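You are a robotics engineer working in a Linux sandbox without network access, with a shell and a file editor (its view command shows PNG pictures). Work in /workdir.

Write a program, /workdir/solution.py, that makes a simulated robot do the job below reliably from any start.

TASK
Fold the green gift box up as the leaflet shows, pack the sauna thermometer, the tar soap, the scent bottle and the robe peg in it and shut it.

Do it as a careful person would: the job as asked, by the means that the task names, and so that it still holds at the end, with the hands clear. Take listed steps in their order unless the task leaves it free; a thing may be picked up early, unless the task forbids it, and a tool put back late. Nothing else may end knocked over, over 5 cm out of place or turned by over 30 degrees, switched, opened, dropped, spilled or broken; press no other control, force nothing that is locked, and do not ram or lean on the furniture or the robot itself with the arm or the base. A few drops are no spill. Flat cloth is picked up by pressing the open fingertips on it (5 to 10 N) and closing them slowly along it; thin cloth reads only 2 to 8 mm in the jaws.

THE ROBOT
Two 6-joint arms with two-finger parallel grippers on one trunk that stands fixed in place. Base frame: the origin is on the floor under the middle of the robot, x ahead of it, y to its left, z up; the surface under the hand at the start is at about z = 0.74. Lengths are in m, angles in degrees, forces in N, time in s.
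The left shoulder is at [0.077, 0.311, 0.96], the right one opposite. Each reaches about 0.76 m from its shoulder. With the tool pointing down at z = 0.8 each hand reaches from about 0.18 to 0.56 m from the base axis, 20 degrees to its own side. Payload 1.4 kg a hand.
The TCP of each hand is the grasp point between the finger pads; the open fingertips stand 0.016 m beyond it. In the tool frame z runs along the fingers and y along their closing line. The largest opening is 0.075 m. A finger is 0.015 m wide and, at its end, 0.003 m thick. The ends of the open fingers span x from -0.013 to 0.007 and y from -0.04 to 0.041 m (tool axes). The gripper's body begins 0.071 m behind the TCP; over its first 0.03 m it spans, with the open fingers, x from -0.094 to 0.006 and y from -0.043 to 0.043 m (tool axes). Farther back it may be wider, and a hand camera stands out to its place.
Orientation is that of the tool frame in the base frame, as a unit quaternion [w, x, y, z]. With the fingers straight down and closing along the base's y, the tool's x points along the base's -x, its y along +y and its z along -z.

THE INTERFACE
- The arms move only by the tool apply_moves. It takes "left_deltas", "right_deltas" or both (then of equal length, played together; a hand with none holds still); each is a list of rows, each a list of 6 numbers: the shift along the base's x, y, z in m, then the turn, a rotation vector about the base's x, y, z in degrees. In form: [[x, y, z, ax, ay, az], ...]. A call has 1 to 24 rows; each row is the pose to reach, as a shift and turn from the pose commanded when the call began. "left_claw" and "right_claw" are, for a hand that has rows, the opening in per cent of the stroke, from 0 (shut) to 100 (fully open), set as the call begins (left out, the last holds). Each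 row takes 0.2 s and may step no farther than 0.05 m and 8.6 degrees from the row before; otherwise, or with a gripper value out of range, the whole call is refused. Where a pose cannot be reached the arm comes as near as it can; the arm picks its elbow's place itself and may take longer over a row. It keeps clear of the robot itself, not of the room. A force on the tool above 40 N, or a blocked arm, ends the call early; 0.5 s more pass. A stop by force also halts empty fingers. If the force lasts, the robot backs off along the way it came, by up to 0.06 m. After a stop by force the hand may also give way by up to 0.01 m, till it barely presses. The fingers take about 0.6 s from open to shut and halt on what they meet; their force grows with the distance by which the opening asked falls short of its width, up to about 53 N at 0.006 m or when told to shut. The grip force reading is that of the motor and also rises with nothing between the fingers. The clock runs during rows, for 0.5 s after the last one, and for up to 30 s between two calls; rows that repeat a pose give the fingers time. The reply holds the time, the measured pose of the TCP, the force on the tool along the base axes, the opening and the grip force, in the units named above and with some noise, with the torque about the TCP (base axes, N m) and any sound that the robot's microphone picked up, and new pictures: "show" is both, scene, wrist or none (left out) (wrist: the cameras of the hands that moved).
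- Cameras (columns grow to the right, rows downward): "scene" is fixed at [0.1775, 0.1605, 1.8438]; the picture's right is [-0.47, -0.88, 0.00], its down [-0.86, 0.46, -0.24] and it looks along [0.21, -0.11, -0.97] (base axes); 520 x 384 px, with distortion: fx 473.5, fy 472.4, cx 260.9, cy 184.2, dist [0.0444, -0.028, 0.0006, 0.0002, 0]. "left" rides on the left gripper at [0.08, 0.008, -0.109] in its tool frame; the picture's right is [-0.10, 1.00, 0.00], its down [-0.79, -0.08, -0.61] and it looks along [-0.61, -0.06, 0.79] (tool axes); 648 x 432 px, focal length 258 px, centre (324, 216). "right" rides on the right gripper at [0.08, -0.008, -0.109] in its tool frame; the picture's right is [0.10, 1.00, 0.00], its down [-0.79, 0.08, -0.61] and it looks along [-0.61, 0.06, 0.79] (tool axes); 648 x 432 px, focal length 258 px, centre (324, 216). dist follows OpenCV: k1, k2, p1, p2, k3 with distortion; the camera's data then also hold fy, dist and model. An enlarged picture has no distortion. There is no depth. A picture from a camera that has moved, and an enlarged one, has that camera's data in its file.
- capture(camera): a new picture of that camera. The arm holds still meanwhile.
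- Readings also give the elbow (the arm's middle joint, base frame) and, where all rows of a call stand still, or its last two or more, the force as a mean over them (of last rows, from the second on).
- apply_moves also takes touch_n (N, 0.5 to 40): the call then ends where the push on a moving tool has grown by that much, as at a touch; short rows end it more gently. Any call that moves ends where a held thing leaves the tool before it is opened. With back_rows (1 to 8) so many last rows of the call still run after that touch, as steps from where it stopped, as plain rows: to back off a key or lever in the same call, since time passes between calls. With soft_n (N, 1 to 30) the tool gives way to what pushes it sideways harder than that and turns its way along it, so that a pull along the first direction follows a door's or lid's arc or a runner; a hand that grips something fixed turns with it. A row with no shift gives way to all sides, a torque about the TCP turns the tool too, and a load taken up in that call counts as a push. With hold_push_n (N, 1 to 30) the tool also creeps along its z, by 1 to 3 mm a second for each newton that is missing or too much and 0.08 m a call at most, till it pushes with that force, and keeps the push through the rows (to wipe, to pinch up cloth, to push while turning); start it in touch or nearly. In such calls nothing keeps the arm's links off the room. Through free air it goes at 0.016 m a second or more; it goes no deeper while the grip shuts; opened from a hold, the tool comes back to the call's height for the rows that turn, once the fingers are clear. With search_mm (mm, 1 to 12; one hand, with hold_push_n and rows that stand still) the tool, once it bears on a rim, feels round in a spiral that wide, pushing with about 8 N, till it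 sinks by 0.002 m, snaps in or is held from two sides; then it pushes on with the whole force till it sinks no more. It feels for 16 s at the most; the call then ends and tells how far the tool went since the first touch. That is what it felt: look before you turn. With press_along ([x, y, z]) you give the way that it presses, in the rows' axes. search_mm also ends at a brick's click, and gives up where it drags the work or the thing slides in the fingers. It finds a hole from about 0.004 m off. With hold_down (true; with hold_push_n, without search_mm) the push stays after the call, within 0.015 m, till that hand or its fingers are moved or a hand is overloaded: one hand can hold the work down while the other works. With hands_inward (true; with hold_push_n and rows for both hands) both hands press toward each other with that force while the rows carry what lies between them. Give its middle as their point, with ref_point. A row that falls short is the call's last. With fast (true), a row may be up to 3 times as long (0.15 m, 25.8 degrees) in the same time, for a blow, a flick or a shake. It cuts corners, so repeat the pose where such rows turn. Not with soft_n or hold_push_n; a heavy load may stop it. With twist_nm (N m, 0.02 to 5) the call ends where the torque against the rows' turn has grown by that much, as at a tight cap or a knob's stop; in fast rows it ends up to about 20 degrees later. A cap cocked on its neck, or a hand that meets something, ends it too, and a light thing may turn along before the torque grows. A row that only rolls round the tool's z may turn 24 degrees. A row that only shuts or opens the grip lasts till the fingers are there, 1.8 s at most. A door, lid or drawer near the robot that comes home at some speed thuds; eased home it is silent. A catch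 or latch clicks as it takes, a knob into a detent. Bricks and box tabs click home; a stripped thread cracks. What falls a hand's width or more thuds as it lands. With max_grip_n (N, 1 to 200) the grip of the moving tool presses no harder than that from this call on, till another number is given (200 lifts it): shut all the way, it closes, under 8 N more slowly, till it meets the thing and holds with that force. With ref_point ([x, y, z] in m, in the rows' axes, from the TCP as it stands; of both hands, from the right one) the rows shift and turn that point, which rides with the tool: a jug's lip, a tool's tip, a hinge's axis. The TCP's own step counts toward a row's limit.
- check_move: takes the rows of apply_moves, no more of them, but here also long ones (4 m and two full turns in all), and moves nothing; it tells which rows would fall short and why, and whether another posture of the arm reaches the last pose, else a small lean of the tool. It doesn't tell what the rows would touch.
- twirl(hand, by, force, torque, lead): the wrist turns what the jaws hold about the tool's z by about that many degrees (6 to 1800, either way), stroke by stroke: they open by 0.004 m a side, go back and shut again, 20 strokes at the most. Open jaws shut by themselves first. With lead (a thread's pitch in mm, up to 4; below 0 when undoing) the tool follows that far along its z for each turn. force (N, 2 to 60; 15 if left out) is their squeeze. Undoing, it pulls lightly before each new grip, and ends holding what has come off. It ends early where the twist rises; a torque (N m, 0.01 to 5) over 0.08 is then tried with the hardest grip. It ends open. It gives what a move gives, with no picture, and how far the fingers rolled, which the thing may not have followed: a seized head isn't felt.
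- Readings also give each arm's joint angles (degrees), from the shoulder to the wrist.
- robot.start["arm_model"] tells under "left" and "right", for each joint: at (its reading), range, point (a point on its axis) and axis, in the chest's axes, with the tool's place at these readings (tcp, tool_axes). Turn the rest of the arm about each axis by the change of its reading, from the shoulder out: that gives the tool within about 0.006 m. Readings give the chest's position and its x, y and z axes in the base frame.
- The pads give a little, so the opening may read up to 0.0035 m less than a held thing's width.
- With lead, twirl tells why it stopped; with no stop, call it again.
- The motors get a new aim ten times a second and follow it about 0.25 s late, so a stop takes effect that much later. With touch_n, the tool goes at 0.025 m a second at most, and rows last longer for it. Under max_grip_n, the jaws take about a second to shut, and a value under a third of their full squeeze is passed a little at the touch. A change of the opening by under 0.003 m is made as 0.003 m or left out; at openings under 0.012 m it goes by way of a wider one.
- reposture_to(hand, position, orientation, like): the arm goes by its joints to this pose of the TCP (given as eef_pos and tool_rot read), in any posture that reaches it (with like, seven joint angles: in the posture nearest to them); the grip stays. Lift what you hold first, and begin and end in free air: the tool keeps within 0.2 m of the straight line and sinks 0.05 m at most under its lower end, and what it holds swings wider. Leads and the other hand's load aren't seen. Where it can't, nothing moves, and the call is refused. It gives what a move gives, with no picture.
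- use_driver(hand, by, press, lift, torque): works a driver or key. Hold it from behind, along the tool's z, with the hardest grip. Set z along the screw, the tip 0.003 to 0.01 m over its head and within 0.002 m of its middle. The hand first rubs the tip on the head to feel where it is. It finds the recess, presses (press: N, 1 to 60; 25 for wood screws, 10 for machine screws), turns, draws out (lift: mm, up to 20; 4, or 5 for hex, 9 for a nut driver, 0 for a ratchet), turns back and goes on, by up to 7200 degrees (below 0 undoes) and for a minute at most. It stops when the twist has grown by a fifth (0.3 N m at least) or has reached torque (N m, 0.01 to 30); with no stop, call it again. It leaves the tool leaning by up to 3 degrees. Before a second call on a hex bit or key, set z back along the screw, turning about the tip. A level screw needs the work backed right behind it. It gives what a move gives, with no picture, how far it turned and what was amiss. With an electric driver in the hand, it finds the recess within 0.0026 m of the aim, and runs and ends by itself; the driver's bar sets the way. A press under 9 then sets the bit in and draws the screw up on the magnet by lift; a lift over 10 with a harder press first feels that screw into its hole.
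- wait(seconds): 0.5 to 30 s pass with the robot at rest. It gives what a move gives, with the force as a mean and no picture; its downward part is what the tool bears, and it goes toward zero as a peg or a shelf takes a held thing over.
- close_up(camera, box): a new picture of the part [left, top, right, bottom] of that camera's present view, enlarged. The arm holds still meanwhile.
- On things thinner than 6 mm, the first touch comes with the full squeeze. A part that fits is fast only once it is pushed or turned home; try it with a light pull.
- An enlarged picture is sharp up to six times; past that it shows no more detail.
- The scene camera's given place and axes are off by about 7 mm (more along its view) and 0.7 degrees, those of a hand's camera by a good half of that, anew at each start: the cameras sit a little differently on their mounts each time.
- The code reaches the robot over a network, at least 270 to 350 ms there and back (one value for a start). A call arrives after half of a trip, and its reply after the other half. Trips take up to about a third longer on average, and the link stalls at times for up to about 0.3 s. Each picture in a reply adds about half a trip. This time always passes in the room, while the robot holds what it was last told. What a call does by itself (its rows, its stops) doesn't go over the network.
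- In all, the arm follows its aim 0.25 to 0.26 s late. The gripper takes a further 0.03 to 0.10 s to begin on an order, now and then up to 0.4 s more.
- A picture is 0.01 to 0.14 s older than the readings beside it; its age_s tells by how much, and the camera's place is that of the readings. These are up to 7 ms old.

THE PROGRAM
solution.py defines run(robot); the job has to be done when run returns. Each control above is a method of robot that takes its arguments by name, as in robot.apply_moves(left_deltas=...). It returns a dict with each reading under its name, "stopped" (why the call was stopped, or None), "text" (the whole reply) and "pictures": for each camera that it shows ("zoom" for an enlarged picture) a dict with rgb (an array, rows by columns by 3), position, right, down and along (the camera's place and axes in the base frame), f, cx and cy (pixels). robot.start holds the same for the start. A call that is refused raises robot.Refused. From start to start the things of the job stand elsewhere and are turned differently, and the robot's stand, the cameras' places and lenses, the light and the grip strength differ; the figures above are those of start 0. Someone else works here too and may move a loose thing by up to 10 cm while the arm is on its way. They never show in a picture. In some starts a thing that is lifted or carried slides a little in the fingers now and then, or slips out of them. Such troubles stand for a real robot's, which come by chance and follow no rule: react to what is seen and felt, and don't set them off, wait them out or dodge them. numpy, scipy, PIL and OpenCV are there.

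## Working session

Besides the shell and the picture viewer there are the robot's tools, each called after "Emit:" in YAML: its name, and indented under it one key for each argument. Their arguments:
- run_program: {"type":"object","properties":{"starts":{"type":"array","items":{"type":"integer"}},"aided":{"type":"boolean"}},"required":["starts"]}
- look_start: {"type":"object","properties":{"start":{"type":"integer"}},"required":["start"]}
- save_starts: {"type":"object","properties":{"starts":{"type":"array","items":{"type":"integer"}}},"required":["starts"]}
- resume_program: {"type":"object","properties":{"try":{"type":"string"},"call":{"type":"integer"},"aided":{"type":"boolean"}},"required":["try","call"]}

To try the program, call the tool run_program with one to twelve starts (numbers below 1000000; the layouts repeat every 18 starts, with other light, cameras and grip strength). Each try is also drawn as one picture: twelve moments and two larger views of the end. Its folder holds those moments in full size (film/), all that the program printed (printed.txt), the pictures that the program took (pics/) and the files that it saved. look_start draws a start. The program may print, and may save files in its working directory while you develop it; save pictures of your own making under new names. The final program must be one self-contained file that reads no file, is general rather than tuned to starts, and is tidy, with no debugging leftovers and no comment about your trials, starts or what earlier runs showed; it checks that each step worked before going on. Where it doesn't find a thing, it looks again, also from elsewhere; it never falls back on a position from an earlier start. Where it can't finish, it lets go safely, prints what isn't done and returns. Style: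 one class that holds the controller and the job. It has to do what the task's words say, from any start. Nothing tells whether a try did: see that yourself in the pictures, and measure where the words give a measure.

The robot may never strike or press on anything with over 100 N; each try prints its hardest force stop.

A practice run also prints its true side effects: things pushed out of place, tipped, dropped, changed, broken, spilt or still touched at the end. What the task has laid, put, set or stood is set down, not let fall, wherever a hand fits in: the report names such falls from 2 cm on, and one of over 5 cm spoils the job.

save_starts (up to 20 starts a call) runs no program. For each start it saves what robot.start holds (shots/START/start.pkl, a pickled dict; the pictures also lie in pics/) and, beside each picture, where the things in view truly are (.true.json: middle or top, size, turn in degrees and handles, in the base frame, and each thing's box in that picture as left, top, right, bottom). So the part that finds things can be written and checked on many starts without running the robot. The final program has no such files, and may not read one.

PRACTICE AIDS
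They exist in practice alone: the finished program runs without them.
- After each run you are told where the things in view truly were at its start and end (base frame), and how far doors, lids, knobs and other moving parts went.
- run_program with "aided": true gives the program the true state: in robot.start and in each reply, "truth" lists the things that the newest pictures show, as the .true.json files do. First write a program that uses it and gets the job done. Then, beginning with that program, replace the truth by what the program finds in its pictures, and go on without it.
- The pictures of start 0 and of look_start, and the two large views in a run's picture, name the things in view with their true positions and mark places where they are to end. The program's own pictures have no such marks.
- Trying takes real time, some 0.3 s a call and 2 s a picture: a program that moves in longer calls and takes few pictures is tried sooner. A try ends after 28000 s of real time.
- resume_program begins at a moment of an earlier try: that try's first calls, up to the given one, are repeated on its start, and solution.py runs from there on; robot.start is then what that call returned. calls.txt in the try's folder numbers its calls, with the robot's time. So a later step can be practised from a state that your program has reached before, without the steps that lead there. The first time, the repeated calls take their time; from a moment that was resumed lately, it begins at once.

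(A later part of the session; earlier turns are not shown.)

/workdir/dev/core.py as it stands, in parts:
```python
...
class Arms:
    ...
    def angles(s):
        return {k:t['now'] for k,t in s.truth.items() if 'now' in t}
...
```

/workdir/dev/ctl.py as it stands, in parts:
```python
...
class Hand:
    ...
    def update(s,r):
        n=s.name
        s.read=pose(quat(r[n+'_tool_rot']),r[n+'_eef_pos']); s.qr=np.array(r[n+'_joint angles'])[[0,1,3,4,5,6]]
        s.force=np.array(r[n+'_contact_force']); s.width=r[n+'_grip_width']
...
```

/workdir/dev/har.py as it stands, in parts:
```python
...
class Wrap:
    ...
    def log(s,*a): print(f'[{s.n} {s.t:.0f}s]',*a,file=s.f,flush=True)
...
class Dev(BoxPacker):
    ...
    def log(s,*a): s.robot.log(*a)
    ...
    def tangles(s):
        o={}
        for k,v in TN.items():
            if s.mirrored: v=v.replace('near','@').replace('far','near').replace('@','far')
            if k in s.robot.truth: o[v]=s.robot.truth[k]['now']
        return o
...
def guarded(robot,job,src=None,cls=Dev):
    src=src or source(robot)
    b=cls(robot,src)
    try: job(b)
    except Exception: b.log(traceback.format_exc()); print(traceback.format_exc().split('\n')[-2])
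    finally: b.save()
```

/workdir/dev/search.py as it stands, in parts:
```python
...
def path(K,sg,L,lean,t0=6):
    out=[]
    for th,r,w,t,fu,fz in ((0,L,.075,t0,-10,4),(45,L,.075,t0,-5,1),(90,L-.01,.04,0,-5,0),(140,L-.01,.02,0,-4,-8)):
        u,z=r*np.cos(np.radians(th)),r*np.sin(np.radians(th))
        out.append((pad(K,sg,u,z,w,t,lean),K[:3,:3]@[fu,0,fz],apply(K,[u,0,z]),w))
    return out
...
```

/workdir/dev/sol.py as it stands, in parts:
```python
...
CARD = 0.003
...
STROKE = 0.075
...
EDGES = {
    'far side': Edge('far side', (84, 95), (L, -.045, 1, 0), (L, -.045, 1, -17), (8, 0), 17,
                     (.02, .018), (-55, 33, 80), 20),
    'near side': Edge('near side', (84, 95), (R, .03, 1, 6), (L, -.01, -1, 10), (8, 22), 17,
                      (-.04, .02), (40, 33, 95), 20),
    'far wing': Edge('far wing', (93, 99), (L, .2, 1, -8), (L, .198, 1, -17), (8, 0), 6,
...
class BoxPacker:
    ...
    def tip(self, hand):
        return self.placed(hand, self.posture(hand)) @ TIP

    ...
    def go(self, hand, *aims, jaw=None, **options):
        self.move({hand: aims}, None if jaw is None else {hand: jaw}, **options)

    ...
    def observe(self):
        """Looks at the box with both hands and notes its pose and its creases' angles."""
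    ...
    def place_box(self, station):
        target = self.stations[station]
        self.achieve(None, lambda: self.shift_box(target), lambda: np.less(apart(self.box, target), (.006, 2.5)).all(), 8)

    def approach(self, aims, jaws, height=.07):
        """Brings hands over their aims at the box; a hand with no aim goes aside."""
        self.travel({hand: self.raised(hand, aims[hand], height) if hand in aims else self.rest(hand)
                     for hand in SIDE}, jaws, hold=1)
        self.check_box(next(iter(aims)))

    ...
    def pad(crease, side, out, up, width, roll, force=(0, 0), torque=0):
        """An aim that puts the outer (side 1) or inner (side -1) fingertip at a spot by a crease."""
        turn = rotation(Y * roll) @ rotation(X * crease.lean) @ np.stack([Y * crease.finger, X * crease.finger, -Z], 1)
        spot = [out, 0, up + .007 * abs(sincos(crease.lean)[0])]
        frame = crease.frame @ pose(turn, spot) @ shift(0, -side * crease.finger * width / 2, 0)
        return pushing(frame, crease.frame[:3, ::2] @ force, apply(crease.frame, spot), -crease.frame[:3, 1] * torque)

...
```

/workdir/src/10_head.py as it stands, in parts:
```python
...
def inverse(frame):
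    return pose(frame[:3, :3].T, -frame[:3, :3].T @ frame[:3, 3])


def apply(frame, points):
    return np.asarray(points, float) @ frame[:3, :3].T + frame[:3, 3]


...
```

Emit:
run_program:
  starts: [0,1,3,15,17,10]
  aided: true

```text
start 0: the program ran to its end; ended at 1216 s after 516 calls; force stops 0; side effects: none; picture: runs/101_start0/film.png
truly, at the start (base frame, m): green gift box middle [0.347, 0.009, 0.741], turned -166.0 degrees; sauna thermometer middle [0.52, 0.206, 0.752], turned 115.0 degrees; green gift box inside top [0.348, 0.008, 0.743], turned -166.0 degrees; tar soap middle [0.466, 0.365, 0.752], turned -55.0 degrees; scent bottle middle [0.255, -0.38, 0.752], turned -120.0 degrees; robe peg middle [0.385, -0.379, 0.755], turned 104.0 degrees; green gift box lid middle [0.396, -0.191, 0.741], turned to 0.0 degrees (shut 90.0, open 0.0); green gift box right lid wing middle [0.285, -0.222, 0.741], turned to 0.0 degrees (shut 90.0, open 0.0); green gift box back wall middle [0.372, -0.094, 0.741], turned to -0.0 degrees (shut 90.0, open 0.0); green gift box right back ear middle [0.25, -0.123, 0.741], turned to 0.0 degrees (shut 90.0, open 0.0); green gift box lid flap middle [0.419, -0.284, 0.741], turned to 0.0 degrees (shut 90.0, open 0.0); green gift box left lid wing middle [0.509, -0.167, 0.741], turned to 0.0 degrees (shut 90.0, open 0.0); green gift box left back ear middle [0.494, -0.063, 0.741], turned to 0.0 degrees (shut 90.0, open 0.0); green gift box right side middle [0.225, -0.021, 0.741], turned to 0.0 degrees (shut 90.0, open 0.0); green gift box left side middle [0.469, 0.039, 0.741], turned to 0.0 degrees (shut 90.0, open 0.0); green gift box front wall middle [0.322, 0.112, 0.741], turned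 to -0.0 degrees (shut 90.0, open 0.0)
truly, at the end (base frame, m): green gift box middle [0.351, 0.008, 0.741], turned -179.0 degrees; green gift box inside top [0.351, 0.006, 0.743], turned -179.0 degrees; green gift box wall top middle [0.35, 0.086, 0.79], turned to 80.9 degrees (shut 90.0, open 0.0); green gift box front wall middle [0.35, 0.09, 0.766], turned to 89.5 degrees (shut 90.0, open 0.0); green gift box back wall middle [0.352, -0.075, 0.766], turned to 87.6 degrees (shut 90.0, open 0.0); green gift box inner wall middle [0.35, 0.083, 0.767], turned to 98.1 degrees (shut 90.0, open 0.0); green gift box lid flap middle [0.35, 0.078, 0.764], turned to 85.0 degrees (shut 90.0, open 0.0); green gift box left back ear middle [0.426, -0.07, 0.765], turned to 89.5 degrees (shut 90.0, open 0.0); green gift box lid middle [0.351, 0.001, 0.786], turned to 94.7 degrees (shut 90.0, open 0.0)
truly, parts that move: green gift box lid turns from 90 (shut) to 0 (open) degrees: 0 at the start, -0.4 to 94.9 on the way, 94.7 at the end; green gift box right lid wing turns from 90 (shut) to 0 (open) degrees: 0 at the start, 0 to 167.1 on the way, 96.2 at the end; green gift box back wall turns from 90 (shut) to 0 (open) degrees: -0 at the start, -1.5 to 90.6 on the way, 87.6 at the end; green gift box right back ear turns from 90 (shut) to 0 (open) degrees: 0 at the start, -77.8 to 162.3 on the way, 89.5 at the end; green gift box lid flap turns from 90 (shut) to 0 (open) degrees: 0 at the start, 0 to 123.7 on the way, 85 at the end; green gift box left lid wing turns from 90 (shut) to 0 (open) degrees: 0 at the start, 0 to 172 on the way, 99.7 at the end; green gift box left back ear turns from 90 (shut) to 0 (open) degrees: 0 at the start, -74.6 to 157.4 on the way,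 89.5 at the end; green gift box right side turns from 90 (shut) to 0 (open) degrees: 0 at the start, 0 to 160.7 on the way, 91.5 at the end

start 1: the program ran to its end; ended at 1259 s after 529 calls; force stops 0; side effects: none; picture: runs/101_start1/film.png
truly, at the start (base frame, m): green gift box middle [0.334, -0.017, 0.741], turned -4.0 degrees; sauna thermometer middle [0.341, 0.368, 0.752], turned 136.0 degrees; green gift box inside top [0.334, -0.016, 0.743], turned -4.0 degrees; tar soap middle [0.502, 0.288, 0.752], turned 4.0 degrees; scent bottle middle [0.358, -0.509, 0.752], turned -128.0 degrees; robe peg middle [0.424, -0.341, 0.755], turned -98.0 degrees; green gift box wall top middle [0.325, -0.15, 0.741], turned to -0.0 degrees (shut 90.0, open 0.0); green gift box inner wall middle [0.324, -0.177, 0.741], turned to 0.0 degrees (shut 90.0, open 0.0); green gift box back wall middle [0.34, 0.088, 0.741], turned to -0.0 degrees (shut 90.0, open 0.0); green gift box front wall middle [0.327, -0.123, 0.741], turned to -0.0 degrees (shut 90.0, open 0.0); green gift box lid middle [0.346, 0.189, 0.741], turned to 0.0 degrees (shut 90.0, open 0.0); green gift box right front ear middle [0.452, -0.132, 0.741], turned to -0.0 degrees (shut 90.0, open 0.0); green gift box left back ear middle [0.215, 0.095, 0.741], turned to 0.0 degrees (shut 90.0, open 0.0); green gift box left lid wing middle [0.231, 0.199, 0.741], turned to 0.0 degrees (shut 90.0, open 0.0); green gift box right back ear middle [0.465, 0.08, 0.741], turned to 0.0 degrees (shut 90.0, open 0.0); green gift box right lid wing middle [0.462, 0.185, 0.741], turned to 0.0 degrees (shut 90.0, open 0.0)
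truly, at the end (base frame, m): green gift box middle [0.348, -0.019, 0.741], turned -3.0 degrees; green gift box inside top [0.348, -0.018, 0.743], turned -3.0 degrees; green gift box wall top middle [0.344, -0.098, 0.79], turned to 82.7 degrees (shut 90.0, open 0.0); green gift box front wall middle [0.344, -0.101, 0.766], turned to 89.5 degrees (shut 90.0, open 0.0); green gift box inner wall middle [0.344, -0.094, 0.767], turned to 96.3 degrees (shut 90.0, open 0.0); green gift box back wall middle [0.352, 0.063, 0.766], turned to 87.6 degrees (shut 90.0, open 0.0); green gift box right back ear middle [0.426, 0.055, 0.765], turned to 89.5 degrees (shut 90.0, open 0.0); green gift box lid middle [0.348, -0.012, 0.786], turned to 94.8 degrees (shut 90.0, open 0.0)
truly, parts that move: green gift box wall top turns from 90 (shut) to 0 (open) degrees: -0 at the start, -0.3 to 97.8 on the way, 82.7 at the end; green gift box inner wall turns from 90 (shut) to 0 (open) degrees: 0 at the start, -0.3 to 114.7 on the way, 96.3 at the end; green gift box back wall turns from 90 (shut) to 0 (open) degrees: -0 at the start, -1.5 to 90.6 on the way, 87.6 at the end; green gift box front wall turns from 90 (shut) to 0 (open) degrees: -0 at the start, -1.1 to 90.7 on the way, 89.5 at the end; green gift box lid turns from 90 (shut) to 0 (open) degrees: 0 at the start, -0.4 to 94.9 on the way, 94.8 at the end; green gift box right front ear turns from 90 (shut) to 0 (open) degrees: -0 at the start, -76.4 to 160.8 on the way, 89.6 at the end; green gift box left back ear turns from 90 (shut) to 0 (open) degrees: 0 at the start, -75.8 to 162.1 on the way, 89.5 at the end; green gift box left lid wing turns from 90 (shut) to 0 (open) degrees: 0 at the start, 0 to 161.1 on the way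, 92.9 at the end

start 3: the program ran to its end; ended at 1361 s after 583 calls; force stops 0; side effects: none; picture: runs/101_start3/film.png
truly, at the start (base frame, m): green gift box middle [0.283, 0.065, 0.741], turned 171.0 degrees; sauna thermometer middle [0.444, 0.355, 0.752], turned -81.0 degrees; green gift box inside top [0.283, 0.063, 0.743], turned 171.0 degrees; tar soap middle [0.264, 0.345, 0.752], turned 167.0 degrees; scent bottle middle [0.508, -0.36, 0.752], turned 28.0 degrees; robe peg middle [0.347, -0.393, 0.755], turned -178.0 degrees; green gift box front wall middle [0.299, 0.169, 0.741], turned to -0.0 degrees (shut 90.0, open 0.0); green gift box wall top middle [0.303, 0.196, 0.741], turned to -0.0 degrees (shut 90.0, open 0.0); green gift box inner wall middle [0.307, 0.223, 0.741], turned to -0.0 degrees (shut 90.0, open 0.0); green gift box left front ear middle [0.423, 0.152, 0.741], turned to -0.0 degrees (shut 90.0, open 0.0); green gift box left side middle [0.407, 0.046, 0.741], turned to 0.0 degrees (shut 90.0, open 0.0); green gift box right front ear middle [0.175, 0.19, 0.741], turned to -0.0 degrees (shut 90.0, open 0.0); green gift box right side middle [0.159, 0.083, 0.741], turned to 0.0 degrees (shut 90.0, open 0.0); green gift box back wall middle [0.267, -0.04, 0.741], turned to -0.0 degrees (shut 90.0, open 0.0); green gift box left back ear middle [0.391, -0.058, 0.741], turned to 0.0 degrees (shut 90.0, open 0.0); green gift box lid flap middle [0.238, -0.234, 0.741], turned to 0.0 degrees (shut 90.0, open 0.0)
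truly, at the end (base frame, m): green gift box middle [0.353, -0.003, 0.741], turned 179.0 degrees; green gift box inside top [0.353, -0.005, 0.743], turned 179.0 degrees; green gift box wall top middle [0.354, 0.075, 0.79], turned to 89.5 degrees (shut 90.0, open 0.0); green gift box front wall middle [0.354, 0.079, 0.766], turned to 89.4 degrees (shut 90.0, open 0.0); green gift box back wall middle [0.352, -0.086, 0.766], turned to 87.6 degrees (shut 90.0, open 0.0); green gift box inner wall middle [0.354, 0.072, 0.766], turned to 89.6 degrees (shut 90.0, open 0.0); green gift box lid flap middle [0.354, 0.067, 0.763], turned to 84.8 degrees (shut 90.0, open 0.0); green gift box left back ear middle [0.426, -0.082, 0.765], turned to 89.5 degrees (shut 90.0, open 0.0); green gift box lid middle [0.353, -0.01, 0.786], turned to 94.9 degrees (shut 90.0, open 0.0)
truly, parts that move: green gift box front wall turns from 90 (shut) to 0 (open) degrees: -0 at the start, -1.1 to 90.6 on the way, 89.4 at the end; green gift box wall top turns from 90 (shut) to 0 (open) degrees: -0 at the start, -0.3 to 98.1 on the way, 89.5 at the end; green gift box inner wall turns from 90 (shut) to 0 (open) degrees: -0 at the start, -1 to 113.5 on the way, 89.6 at the end; green gift box left front ear turns from 90 (shut) to 0 (open) degrees: -0 at the start, -76.5 to 160.9 on the way, 89.6 at the end; green gift box left side turns from 90 (shut) to 0 (open) degrees: 0 at the start, 0 to 160.3 on the way, 91.4 at the end; green gift box right front ear turns from 90 (shut) to 0 (open) degrees: -0 at the start, -76 to 163.5 on the way, 89.6 at the end; green gift box right side turns from 90 (shut) to 0 (open) degrees: 0 at the start, 0 to 160.1 on the way, 89.7 at the end; green gift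 box back wall turns from 90 (shut) to 0 (open) degrees: -0 at the start, -1.5 to 90.5 on the way, 87.6 at the end

start 15: the program ran to its end; ended at 1526 s after 634 calls; force stops 0; side effects: none; picture: runs/101_start15/film.png
truly, at the start (base frame, m): green gift box middle [0.414, 0.114, 0.741], turned 165.0 degrees; sauna thermometer middle [0.652, 0.414, 0.752], turned 158.0 degrees; green gift box inside top [0.413, 0.112, 0.743], turned 165.0 degrees; tar soap middle [0.616, 0.229, 0.752], turned 102.0 degrees; scent bottle middle [0.525, -0.254, 0.752], turned 172.0 degrees; robe peg middle [0.484, -0.328, 0.755], turned 115.0 degrees; green gift box right front ear middle [0.321, 0.25, 0.741], turned to -0.0 degrees (shut 90.0, open 0.0); green gift box right side middle [0.293, 0.146, 0.741], turned to 0.0 degrees (shut 90.0, open 0.0); green gift box front wall middle [0.441, 0.216, 0.741], turned to -0.0 degrees (shut 90.0, open 0.0); green gift box wall top middle [0.449, 0.242, 0.741], turned to -0.0 degrees (shut 90.0, open 0.0); green gift box inner wall middle [0.455, 0.268, 0.741], turned to -0.0 degrees (shut 90.0, open 0.0); green gift box right back ear middle [0.265, 0.045, 0.741], turned to 0.0 degrees (shut 90.0, open 0.0); green gift box back wall middle [0.386, 0.012, 0.741], turned to -0.0 degrees (shut 90.0, open 0.0); green gift box left front ear middle [0.563, 0.185, 0.741], turned to -0.0 degrees (shut 90.0, open 0.0); green gift box left side middle [0.535, 0.081, 0.741], turned to 0.0 degrees (shut 90.0, open 0.0); green gift box lid flap middle [0.335, -0.178, 0.741], turned to 0.0 degrees (shut 90.0, open 0.0)
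truly, at the end (base frame, m): green gift box middle [0.358, 0.005, 0.741], turned -179.0 degrees; green gift box wall top middle [0.356, 0.083, 0.789], turned to 94.0 degrees (shut 90.0, open 0.0); green gift box back wall middle [0.36, -0.078, 0.766], turned to 87.6 degrees (shut 90.0, open 0.0); green gift box front wall middle [0.356, 0.087, 0.766], turned to 89.4 degrees (shut 90.0, open 0.0); green gift box inner wall middle [0.356, 0.079, 0.765], turned to 85.1 degrees (shut 90.0, open 0.0); green gift box lid flap middle [0.356, 0.075, 0.764], turned to 85.0 degrees (shut 90.0, open 0.0); green gift box lid middle [0.358, -0.002, 0.786], turned to 94.7 degrees (shut 90.0, open 0.0)
truly, parts that move: green gift box right front ear turns from 90 (shut) to 0 (open) degrees: -0 at the start, -76.6 to 159.8 on the way, 89.6 at the end; green gift box right side turns from 90 (shut) to 0 (open) degrees: 0 at the start, 0 to 160.3 on the way, 91.4 at the end; green gift box front wall turns from 90 (shut) to 0 (open) degrees: -0 at the start, -0.6 to 90.6 on the way, 89.4 at the end; green gift box wall top turns from 90 (shut) to 0 (open) degrees: -0 at the start, -0.3 to 98 on the way, 94 at the end; green gift box inner wall turns from 90 (shut) to 0 (open) degrees: -0 at the start, -1 to 109.7 on the way, 85.1 at the end; green gift box right back ear turns from 90 (shut) to 0 (open) degrees: 0 at the start, -76.5 to 160.2 on the way, 89.5 at the end; green gift box back wall turns from 90 (shut) to 0 (open) degrees: -0 at the start, -1.5 to 90.5 on the way, 87.6 at the end; green gift box left front ear turns from 90 (shut) to 0 (open) degrees: -0 at the start, -72.8 to 162.7 on the way, 89.6 at the end

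start 17: the program ran to its end; ended at 158 s after 87 calls; force stops 0; side effects: none; picture: runs/101_start17/film.png
truly, at the start (base frame, m): green gift box middle [0.257, 0.26, 0.741], turned -121.0 degrees; sauna thermometer middle [0.057, 0.525, 0.752], turned 85.0 degrees; green gift box inside top [0.258, 0.259, 0.743], turned -121.0 degrees; tar soap middle [0.196, 0.553, 0.752], turned -101.0 degrees; scent bottle middle [0.358, -0.057, 0.752], turned 43.0 degrees; robe peg middle [0.501, -0.034, 0.755], turned 138.0 degrees; green gift box left side middle [0.321, 0.368, 0.741], turned to 0.0 degrees (shut 90.0, open 0.0); green gift box front wall middle [0.166, 0.314, 0.741], turned to -0.0 degrees (shut 90.0, open 0.0); green gift box back wall middle [0.348, 0.206, 0.741], turned to -0.0 degrees (shut 90.0, open 0.0); green gift box wall top middle [0.143, 0.328, 0.741], turned to -0.0 degrees (shut 90.0, open 0.0); green gift box left front ear middle [0.229, 0.423, 0.741], turned to -0.0 degrees (shut 90.0, open 0.0); green gift box left back ear middle [0.412, 0.314, 0.741], turned to 0.0 degrees (shut 90.0, open 0.0); green gift box right side middle [0.193, 0.152, 0.741], turned to 0.0 degrees (shut 90.0, open 0.0); green gift box inner wall middle [0.119, 0.342, 0.741], turned to -0.0 degrees (shut 90.0, open 0.0); green gift box right back ear middle [0.283, 0.099, 0.741], turned to 0.0 degrees (shut 90.0, open 0.0); green gift box lid middle [0.434, 0.155, 0.741], turned to 0.0 degrees (shut 90.0, open 0.0)
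truly, at the end (base frame, m): green gift box middle [0.257, 0.26, 0.741], turned -121.0 degrees; sauna thermometer middle [0.057, 0.525, 0.752], turned 85.0 degrees; green gift box inside top [0.258, 0.259, 0.743], turned -121.0 degrees; tar soap middle [0.196, 0.553, 0.752], turned -101.0 degrees; scent bottle middle [0.358, -0.057, 0.752], turned 43.0 degrees; robe peg middle [0.501, -0.034, 0.755], turned 138.0 degrees; green gift box left side middle [0.321, 0.368, 0.741], turned to 0.0 degrees (shut 90.0, open 0.0); green gift box left front ear middle [0.229, 0.423, 0.741], turned to -0.0 degrees (shut 90.0, open 0.0); leaflet middle [0.483, 0.5, 0.873], turned -47.0 degrees; green gift box left back ear middle [0.412, 0.314, 0.741], turned to 0.0 degrees (shut 90.0, open 0.0); green gift box front wall middle [0.166, 0.314, 0.741], turned to -0.0 degrees (shut 90.0, open 0.0); green gift box wall top middle [0.143, 0.328, 0.741], turned to -0.0 degrees (shut 90.0, open 0.0); green gift box inner wall middle [0.119, 0.342, 0.741], turned to -0.0 degrees (shut 90.0, open 0.0); green gift box back wall middle [0.348, 0.206, 0.741], turned to -0.0 degrees (shut 90.0, open 0.0); green gift box left lid wing middle [0.496, 0.252, 0.741], turned to 0.0 degrees (shut 90.0, open 0.0); green gift box right side middle [0.193, 0.152, 0.741], turned to 0.0 degrees (shut 90.0, open 0.0)
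truly, parts that move: green gift box left side turns from 90 (shut) to 0 (open) degrees: 0 at the start, 0 to 0 on the way, 0 at the end; green gift box front wall turns from 90 (shut) to 0 (open) degrees: -0 at the start, -0 to -0 on the way, -0 at the end; green gift box back wall turns from 90 (shut) to 0 (open) degrees: -0 at the start, -0 to -0 on the way, -0 at the end; green gift box wall top turns from 90 (shut) to 0 (open) degrees: -0 at the start, -0 to -0 on the way, -0 at the end; green gift box left front ear turns from 90 (shut) to 0 (open) degrees: -0 at the start, -0 to -0 on the way, -0 at the end; green gift box left back ear turns from 90 (shut) to 0 (open) degrees: 0 at the start, 0 to 0 on the way, 0 at the end; green gift box right side turns from 90 (shut) to 0 (open) degrees: 0 at the start, 0 to 0 on the way, 0 at the end; green gift box inner wall turns from 90 (shut) to 0 (open) degrees: -0 at the start, -0 to -0 on the way, -0 at the end
sol.Unfinished: the arms are hindered

start 10: the program ran to its end; ended at 1236 s after 527 calls; force stops 0; side effects: none; picture: runs/101_start10/film.png
truly, at the start (base frame, m): green gift box middle [0.371, -0.048, 0.741], turned -178.0 degrees; sauna thermometer middle [0.454, 0.31, 0.752], turned 174.0 degrees; green gift box inside top [0.371, -0.05, 0.743], turned -178.0 degrees; tar soap middle [0.556, 0.216, 0.752], turned -146.0 degrees; scent bottle middle [0.398, -0.431, 0.752], turned -150.0 degrees; robe peg middle [0.629, -0.374, 0.755], turned -124.0 degrees; green gift box wall top middle [0.366, 0.085, 0.741], turned to -0.0 degrees (shut 90.0, open 0.0); green gift box inner wall middle [0.365, 0.112, 0.741], turned to -0.0 degrees (shut 90.0, open 0.0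); green gift box back wall middle [0.375, -0.154, 0.741], turned to -0.0 degrees (shut 90.0, open 0.0); green gift box front wall middle [0.367, 0.058, 0.741], turned to -0.0 degrees (shut 90.0, open 0.0); green gift box lid middle [0.378, -0.254, 0.741], turned to 0.0 degrees (shut 90.0, open 0.0); green gift box right front ear middle [0.241, 0.055, 0.741], turned to -0.0 degrees (shut 90.0, open 0.0); green gift box right back ear middle [0.249, -0.158, 0.741], turned to 0.0 degrees (shut 90.0, open 0.0); green gift box right lid wing middle [0.263, -0.262, 0.741], turned to 0.0 degrees (shut 90.0, open 0.0); green gift box left lid wing middle [0.494, -0.253, 0.741], turned to 0.0 degrees (shut 90.0, open 0.0); green gift box lid flap middle [0.382, -0.35, 0.741], turned to 0.0 degrees (shut 90.0, open 0.0)
truly, at the end (base frame, m): green gift box middle [0.359, 0.004, 0.741], turned -179.0 degrees; green gift box wall top middle [0.358, 0.082, 0.79], turned to 81.3 degrees (shut 90.0, open 0.0); green gift box front wall middle [0.358, 0.086, 0.766], turned to 89.5 degrees (shut 90.0, open 0.0); green gift box back wall middle [0.36, -0.079, 0.766], turned to 87.6 degrees (shut 90.0, open 0.0); green gift box inner wall middle [0.358, 0.079, 0.767], turned to 97.7 degrees (shut 90.0, open 0.0); green gift box lid flap middle [0.358, 0.074, 0.763], turned to 84.9 degrees (shut 90.0, open 0.0); green gift box left back ear middle [0.434, -0.074, 0.765], turned to 89.5 degrees (shut 90.0, open 0.0); green gift box lid middle [0.359, -0.003, 0.786], turned to 94.8 degrees (shut 90.0, open 0.0)
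truly, parts that move: green gift box wall top turns from 90 (shut) to 0 (open) degrees: -0 at the start, -0.3 to 97.8 on the way, 81.3 at the end; green gift box inner wall turns from 90 (shut) to 0 (open) degrees: -0 at the start, -0.2 to 110.2 on the way, 97.7 at the end; green gift box back wall turns from 90 (shut) to 0 (open) degrees: -0 at the start, -1.5 to 90.6 on the way, 87.6 at the end; green gift box front wall turns from 90 (shut) to 0 (open) degrees: -0 at the start, -1.7 to 90.6 on the way, 89.5 at the end; green gift box lid turns from 90 (shut) to 0 (open) degrees: 0 at the start, -0.5 to 94.9 on the way, 94.8 at the end; green gift box right front ear turns from 90 (shut) to 0 (open) degrees: -0 at the start, -77.4 to 160.5 on the way, 89.6 at the end; green gift box right back ear turns from 90 (shut) to 0 (open) degrees: 0 at the start, -77.4 to 163 on the way, 89.5 at the end; green gift box right lid wing turns from 90 (shut) to 0 (open) degrees: 0 at the start, 0 to 172 on the way, 98.6 at the end
```

```bash
cd /workdir; tools/sm
```

```text
== 101_start0 s0@61 s1@109 s2@112 s3@144 s4@180 s5@223 s6@264 s7@315 s8@351 s9@386 s10@409 s11@419 s12@434 s13@449 s14@465 s15@480 s16@515 s17@516 end@516 
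== 101_start1 s0@82 s1@118 s2@122 s3@155 s4@190 s5@233 s6@274 s7@325 s8@360 s9@395 s10@418 s11@428 s12@445 s13@461 s14@478 s15@493 s16@528 s17@529 end@529 
== 101_start10 s0@61 s1@105 s2@108 s3@140 s4@176 s5@219 s6@260 s7@311 s8@347 s9@382 s10@405 s11@415 s12@430 s13@445 s14@460 s15@491 s16@526 s17@527 end@527 
== 101_start15 s0@61 s1@103 s2@106 s3@146 s4@205 s5@248 s6@289 s7@340 s8@376 s9@469 s10@502 s11@522 s12@553 s13@568 s14@583 s15@598 s16@633 s17@634 end@634 
== 101_start17 end@87 
[22 43s] TROUBLE a hand fell short of its pose | look_around:1747>blank_photos:865>travel:594>send:553
[51 96s] TROUBLE a hand fell short of its pose | look_around:1747>blank_photos:865>travel:594>send:553
[80 148s] TROUBLE a hand fell short of its pose | look_around:1747>blank_photos:865>travel:594>send:553
sol.Unfinished: the arms are hindered
== 101_start3 s0@62 s1@110 s2@113 s3@154 s4@227 s5@280 s6@331 s7@382 s8@416 s9@451 s10@474 s11@484 s12@499 s13@515 s14@531 s15@547 s16@582 s17@583 end@583 
```

```bash
cd /workdir; grep TEXT runs/101_start17/log.txt | head -3 | cut -c1-330; echo; N=200 tools/lg 101_start15 | grep -v "thing\|cal " | sed -n '1,60p' | cut -c1-150
```

```text
[22 43s] TEXT ["left hand out of reach, approached as far as the arm can: row 4 (row 4: the arm would meet the robot's body; short by 0.011 m and 3.0 degrees)"] rows 9 <genexpr>:1710>look_around:1747>blank_photos:865>travel:594
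[51 96s] TEXT ["left hand out of reach, approached as far as the arm can: row 4 (row 4: the arm would meet the robot's body; short by 0.011 m and 3.0 degrees)"] rows 9 <genexpr>:1710>look_around:1747>blank_photos:865>travel:594
[80 148s] TEXT ["left hand out of reach, approached as far as the arm can: row 4 (row 4: the arm would meet the robot's body; short by 0.011 m and 3.0 degrees)"] rows 9 <genexpr>:1710>look_around:1747>blank_photos:865>travel:594

== 101_start15
[106 272s] seen 0.390,0.109,169 e0,-0,0.0 
[114 291s] seen 0.375,0.049,180 e-0,0,-0.1 
[122 308s] seen 0.371,0.027,185 e-0,1,-0.1 
[132 331s] seen 0.373,0.027,185 e-1,1,-0.2 fs=7
[146 368s] seen 0.373,0.028,185 e-0,1,-0.1 fs=90 ffe=-36 fbe=-36
[156 390s] seen 0.379,0.048,173 e-1,0,-0.1 
[166 414s] seen 0.376,0.049,173 e-1,1,-0.1 
[180 447s] seen 0.376,0.049,173 e-1,0,-0.1 
[190 471s] seen 0.373,0.049,174 e-1,0,-0.1 ns=6
[205 505s] seen 0.373,0.050,173 e-1,-0,-0.0 ns=92 nfe=-41 nbe=-41
[215 528s] seen 0.378,0.004,180 e-0,1,-0.1 ns=90
[227 560s] seen 0.378,0.004,180 e-1,0,-0.2 fs=81 ffe=93(-5)
[239 593s] seen 0.378,0.004,180 e-1,1,-0.2 fs=78 ffe=93(-5) fbe=90
[248 613s] seen 0.378,0.004,180 e-1,1,-0.2 fs=90 ffe=93(-6)
[258 636s] seen 0.402,0.006,180 e-1,1,-0.1 ffe=92(-7)
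[269 667s] seen 0.402,0.006,180 e-1,1,-0.1 ns=82 nfe=91(-4) ffe=92(-6)
[280 699s] seen 0.402,0.006,180 e-1,1,-0.2 ns=79 nbe=91 ffe=92(-7)
[289 720s] seen 0.402,0.006,180 e-0,0,-0.1 ns=92 nfe=91(-4) nbe=91(-7) ffe=92(-7)
[299 745s] seen 0.402,0.007,180 e-1,0,-0.1 wt=7(-3) iw=-1(+6)
[309 771s] seen 0.402,0.007,180 e-1,1,-0.1 front=26 wt=10(+3) iw=1
[326 807s] TEXT ['heard: click, click'] rows 4 <genexpr>:1710>fold_front:1601>act:1598>roll_front:1568>go_front:1487
[333 819s] seen 0.402,0.007,180 e-1,1,-0.0 front=90 wt=81(+12) iw=98(-3)
[340 837s] seen 0.402,0.007,180 e-0,1,-0.0 
[350 861s] seen 0.344,0.201,180 e-0,0,0.0 
[360 883s] seen 0.345,0.201,180 e-0,0,-0.1 fw=6
[376 921s] seen 0.345,0.201,180 e-0,0,0.0 fw=100
[386 944s] seen 0.390,0.232,175 e0,0,0.0 
[396 966s] seen 0.388,0.232,175 e-0,-0,0.0 
[410 999s] seen 0.393,0.231,174 e-0,-0,0.1 
[420 1022s] seen 0.392,0.232,174 e-0,0,0.1 nw=3
[434 1055s] seen 0.415,0.229,170 e-0,-0,0.1 nw=14
[444 1077s] seen 0.391,0.232,175 e0,-0,0.1 
[454 1099s] seen 0.391,0.233,175 e-0,0,0.1 nw=24(-6)
[469 1134s] seen 0.409,0.231,172 e-0,-0,0.0 nw=99
[479 1155s] seen 0.391,0.231,175 e-0,-0,0.0 
[489 1178s] seen 0.391,0.229,175 e-0,-0,0.1 flap=15
[502 1209s] seen 0.391,0.229,175 e-0,-0,0.1 flap=58
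[512 1235s] seen 0.350,0.007,180 e-0,1,0.1 
[522 1257s] seen 0.351,0.004,180 e-1,1,-0.1 
[537 1292s] seen 0.351,0.004,180 e-0,1,-0.0 
[553 1330s] seen 0.351,0.004,180 e-1,1,0.0 
[568 1366s] seen 0.351,0.004,180 e-1,2,0.0 
[583 1403s] seen 0.351,0.004,180 e-1,1,0.0 
[598 1437s] seen 0.351,0.004,180 e-1,1,0.0 
[611 1467s] seen 0.352,0.004,180 e0,3,-0.1 bw=0(+20) lid=-0(-6)
[623 1496s] seen 0.352,0.001,180 e2,2,0.2 lid=69
[633 1519s] seen 0.352,0.001,180 e0,3,-0.3 bw=88 lid=95 flap=85(+3)
s0@61 s1@103 s2@106 s3@146 s4@205 s5@248 s6@289 s7@340 s8@376 s9@469 s10@502 s11@522 s12@553 s13@568 s14@583 s15@598 s16@633 s17@634 end@634 
```

View /workdir/runs/101_start17/film.png

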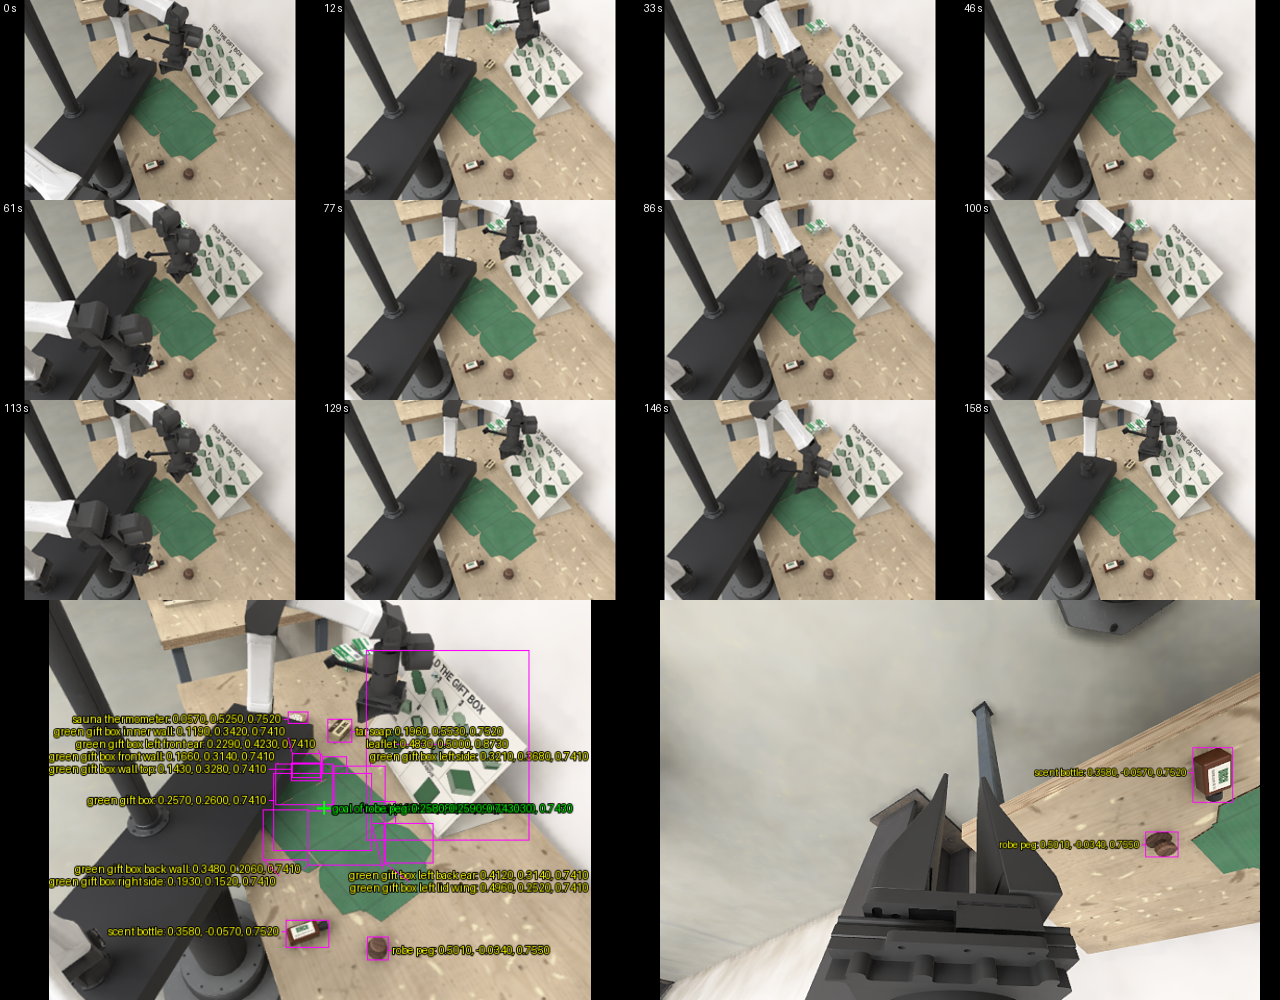

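```bash
cd /workdir; for r in 15 0 1 3 10; do echo "== $r"; grep "~ nip" runs/101_start$r/log.txt | sed 's/ [0-9]*s\] ~ nip:[0-9]*//; s/^\[//; s/  */ /g' | awk '{l[NR%5]=$0} NR%5==0{print l[2],"|",l[3],"|",l[4],"|",l[0]}' | sed 's/ b\[[^]]*\]//g; s/| [0-9]* /| /g'; done
```

```text
== 15
126 l[1 -1 -1]w65 | l[0 -1 -1]w63 | fs=7 l[-1 1 -1]w50 | l[2 -2 2]w75
160 r[3 0 0]w72 | r[3 0 0]w68 | r[-1 -1 -3]w51 | r[0 3 -1]w75
184 r[4 1 0]w72 | r[3 1 0]w67 | ns=6 r[1 0 -3]w50 | r[1 1 1]w75
293 l[2 -2 -1]w73 | l[2 -2 -2]w68 | wt=7 l[1 -7 -1]w56 | l[-2 -1 1]w75
354 l[0 -4 -1]w63 | l[0 -4 -1]w57 | fw=6 l[4 -2 -2]w43 | l[-1 0 0]w74
390 r[2 2 0]w64 | r[2 2 0]w59 | r[-3 1 -3]w42 | r[0 0 2]w75
414 r[3 1 0]w64 | r[2 2 0]w59 | nw=3 r[-1 2 -3]w44 | r[1 1 0]w75
448 r[2 0 0]w61 | r[2 0 -1]w58 | nw=56 r[3 0 -1]w48 | nw=24 r[0 1 -1]w75
483 r[2 2 -3]w59 | r[2 2 -3]w57 | flap=15 r[1 3 -3]w44 | r[0 1 1]w75
== 0
124 l[2 -3 -1]w65 | l[1 -2 -1]w62 | fs=11 l[-4 0 0]w51 | l[1 0 0]w74
158 r[4 1 1]w72 | r[3 1 1]w68 | ns=12 r[2 1 0]w55 | r[0 1 0]w75
268 l[4 -2 0]w72 | l[3 -2 0]w70 | wt=7 l[4 -5 0]w57 | l[0 0 1]w75
329 l[2 -4 -2]w58 | l[1 -4 -2]w56 | fw=10 l[1 -2 -2]w43 | l[0 0 1]w75
365 r[3 2 1]w63 | r[3 2 1]w58 | nw=12 r[1 1 0]w46 | r[0 0 1]w75
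390 r[2 2 -1]w61 | r[2 1 -1]w56 | flap=14 r[0 4 -1]w42 | r[0 2 1]w75
== 1
134 l[-1 -2 0]w72 | l[1 -2 0]w64 | fs=11 l[-2 0 -2]w50 | l[1 -1 0]w74
169 r[3 0 -1]w69 | r[3 0 -1]w66 | ns=14 r[3 -1 -1]w52 | r[1 1 0]w75
278 l[5 -2 -1]w73 | l[4 -2 -1]w73 | wt=27 iw=14 l[4 -4 0]w59 | wt=8 iw=-0 l[0 -1 0]w75
339 l[2 -4 0]w59 | l[2 -4 0]w59 | fw=8 l[3 -3 -3]w44 | l[-1 -1 -1]w75
374 r[4 1 -1]w64 | r[3 0 -1]w57 | nw=15 r[3 -1 -2]w43 | r[0 0 0]w75
399 r[2 2 -3]w63 | r[1 1 -2]w56 | flap=15 r[0 3 -2]w44 | r[-1 2 0]w75
== 3
133 l[0 -3 -1]w68 | l[0 -3 -1]w65 | fs=10 l[0 -1 -2]w52 | l[1 -2 1]w74
206 r[5 2 1]w72 | r[4 2 1]w68 | ns=11 r[1 1 -1]w50 | r[1 1 1]w75
335 l[4 -2 -3]w73 | l[4 -2 -3]w68 | wt=8 l[2 -5 -1]w56 | l[0 -2 1]w75
396 l[0 -3 -2]w59 | l[0 -3 -3]w59 | fw=6 l[4 -2 -3]w43 | l[0 -1 1]w75
430 r[4 2 0]w64 | r[4 2 0]w59 | nw=13 r[1 1 -2]w41 | r[0 1 0]w75
455 r[3 3 -2]w63 | r[3 3 -2]w58 | flap=29 r[2 4 -1]w50 | flap=16 r[1 1 1]w75
== 10
120 l[1 -1 -3]w66 | l[1 -2 -3]w64 | fs=11 l[0 1 -2]w53 | l[0 -1 -1]w75
154 r[5 0 2]w72 | r[5 0 2]w69 | ns=14 r[4 0 -1]w51 | r[2 0 0]w75
264 l[5 -4 -3]w72 | l[4 -4 -3]w70 | wt=21 iw=8 l[2 -6 -2]w56 | wt=8 iw=-0 l[-1 1 0]w74
325 l[1 -3 -3]w59 | l[1 -3 -3]w57 | fw=10 l[1 -1 -2]w46 | l[1 -2 -1]w75
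361 r[3 1 2]w64 | r[3 1 2]w59 | nw=15 r[3 0 0]w44 | r[1 0 -1]w75
386 r[2 3 -1]w63 | r[2 0 -1]w56 | flap=15 r[-1 2 -1]w44 | r[-1 2 -1]w75
```

```bash
cd /workdir; cat > dev/nipx.py <<'EOF'
from har import *
class N(Dev):
    P=dict(r0=3,g1=7,g2=10.5,g3=16,inset=.018,press=22,close=.016)
    def nip(self, name, hand, *where, inset=None, press=None, roll=-26):
        P=SimpleNamespace(**self.P); inset=inset or P.inset; press=press or P.press; r0=P.r0
        crease = self.crease(name, *where); span = inset + crease.length; opening = min(STROKE, span + .008); arm=self.arms[hand]; o=[]
        def aim(width, roll, force=0, torque=0, up=CARD):
            return self.pad(crease, -1, -inset, up, width, roll, (0, -force), torque)
        def rec():
            T=inverse(crease.frame)@self.tip(hand); a,b=(apply(T,Y*s*crease.finger*arm.width/2)*1000 for s in (-1,1))
            o.append(f"in {a[0]:.0f},{a[2]:.1f} out {b[0]-crease.length*1000:.0f},{b[2]:.1f} f{self.reply[arm.name+'_finger_force']:.0f} a{self.tangles()[name]:.0f}")
        self.approach({hand: aim(opening, -5)[0]}, {hand: opening})
        self.go(hand, aim(opening, r0-.5, up=.008), aim(opening, r0-.5), aim(opening, r0-.5, press)); rec()
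        self.go(hand, aim(span + .001, r0, press), jaw=span - P.close, grip=P.g1, hold=1); rec()
        self.go(hand, aim(span, r0, press), grip=P.g2); rec()
        width = self.arms[hand].width
        self.go(hand, aim(width, r0, press), aim(width, -2, press, .2), aim(width - .001, roll / 2, press - 1, .3),
                aim(width - .003, roll, press - 5, .3), grip=P.g3, step=.03, turn=7, ramp=9)
        self.go(hand, aim(STROKE, -8, 8), aim(STROKE, -5, up=.008), aim(STROKE, -5, up=.07), jaw=STROKE, grip=200, step=.02, turn=8)
        self.angles[name] = 12; self.loose=[name]; self.observe()
        self.log('NIP',name,round(self.tangles()[name],1),' | '.join(o))
    def series(s,names=('far side','near side','far wing','near wing','flap')):
        for name in names:
            s.place_box(EDGES[name].station); s.nip(name,*EDGES[name].nip)
EOF
cat > solution.py <<'EOF'
import sys; sys.path.insert(0,'/workdir/dev')
from nipx import *
N.P.update(r0=4.5)
def run(robot): guarded(robot, N.series, cls=N)
EOF
```

```text
(no output)
```

Emit:
resume_program:
  try: "101_start15"
  call: 106
  aided: true

```text
start 15: the program ran to its end; ended at 318 s after 19 calls; force stops 0; side effects: none; picture: runs/102_start15/film.png
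truly, at the start (base frame, m): green gift box middle [0.414, 0.114, 0.741], turned 165.0 degrees; sauna thermometer middle [0.652, 0.414, 0.752], turned 158.0 degrees; green gift box inside top [0.413, 0.112, 0.743], turned 165.0 degrees; tar soap middle [0.616, 0.229, 0.752], turned 102.0 degrees; scent bottle middle [0.525, -0.254, 0.752], turned 172.0 degrees; robe peg middle [0.484, -0.328, 0.755], turned 115.0 degrees; green gift box right front ear middle [0.321, 0.25, 0.741], turned to -0.0 degrees (shut 90.0, open 0.0); green gift box right side middle [0.293, 0.146, 0.741], turned to 0.0 degrees (shut 90.0, open 0.0); green gift box front wall middle [0.441, 0.216, 0.741], turned to -0.0 degrees (shut 90.0, open 0.0); green gift box wall top middle [0.449, 0.242, 0.741], turned to -0.0 degrees (shut 90.0, open 0.0); green gift box inner wall middle [0.455, 0.268, 0.741], turned to -0.0 degrees (shut 90.0, open 0.0); green gift box right back ear middle [0.265, 0.045, 0.741], turned to 0.0 degrees (shut 90.0, open 0.0); green gift box back wall middle [0.386, 0.012, 0.741], turned to -0.0 degrees (shut 90.0, open 0.0); green gift box left front ear middle [0.563, 0.185, 0.741], turned to -0.0 degrees (shut 90.0, open 0.0); green gift box left side middle [0.535, 0.081, 0.741], turned to 0.0 degrees (shut 90.0, open 0.0); green gift box lid flap middle [0.335, -0.178, 0.741], turned to 0.0 degrees (shut 90.0, open 0.0)
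truly, at the end (base frame, m): green gift box middle [0.377, 0.031, 0.742], turned -174.0 degrees; sauna thermometer middle [0.652, 0.414, 0.752], turned 158.0 degrees; green gift box inside top [0.378, 0.03, 0.743], turned -174.0 degrees; scent bottle middle [0.338, -0.435, 0.752], turned 153.0 degrees; robe peg middle [0.472, -0.411, 0.755], turned 129.0 degrees; green gift box left side middle [0.502, 0.044, 0.742], turned to 0.1 degrees (shut 90.0, open 0.0); green gift box left front ear middle [0.491, 0.151, 0.742], turned to 0.1 degrees (shut 90.0, open 0.0); green gift box front wall middle [0.366, 0.136, 0.742], turned to 0.0 degrees (shut 90.0, open 0.0); green gift box left back ear middle [0.513, -0.06, 0.742], turned to 0.1 degrees (shut 90.0, open 0.0); green gift box wall top middle [0.364, 0.164, 0.742], turned to -0.1 degrees (shut 90.0, open 0.0); green gift box inner wall middle [0.361, 0.19, 0.742], turned to 0.1 degrees (shut 90.0, open 0.0); green gift box back wall middle [0.388, -0.074, 0.742], turned to -0.0 degrees (shut 90.0, open 0.0); green gift box right side middle [0.252, 0.018, 0.742], turned to 0.0 degrees (shut 90.0, open 0.0); green gift box left lid wing middle [0.514, -0.165, 0.742], turned to 0.1 degrees (shut 90.0, open 0.0); green gift box right front ear middle [0.241, 0.125, 0.742], turned to 0.0 degrees (shut 90.0, open 0.0); green gift box lid flap middle [0.409, -0.269, 0.742], turned to 0.1 degrees (shut 90.0, open 0.0)
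truly, parts that move: green gift box right front ear turns from 90 (shut) to 0 (open) degrees: -0 at the start, -0 to -0 on the way, 0 at the end; green gift box right side turns from 90 (shut) to 0 (open) degrees: 0 at the start, 0 to 0 on the way, 0 at the end; green gift box front wall turns from 90 (shut) to 0 (open) degrees: -0 at the start, -0.1 to -0 on the way, 0 at the end; green gift box wall top turns from 90 (shut) to 0 (open) degrees: -0 at the start, -0.1 to -0 on the way, -0.1 at the end; green gift box inner wall turns from 90 (shut) to 0 (open) degrees: -0 at the start, -0 to 0.2 on the way, 0.1 at the end; green gift box right back ear turns from 90 (shut) to 0 (open) degrees: 0 at the start, 0 to 0 on the way, 0 at the end; green gift box back wall turns from 90 (shut) to 0 (open) degrees: -0 at the start, -0 to -0 on the way, -0 at the end; green gift box left front ear turns from 90 (shut) to 0 (open) degrees: -0 at the start, -0 to 0.1 on the way, 0.1 at the end
IndexError: list index out of range
```

```bash
cd /workdir; tools/lg | grep "NIP\|TROUB\|Err"
```

```text
IndexError: list index out of range
```

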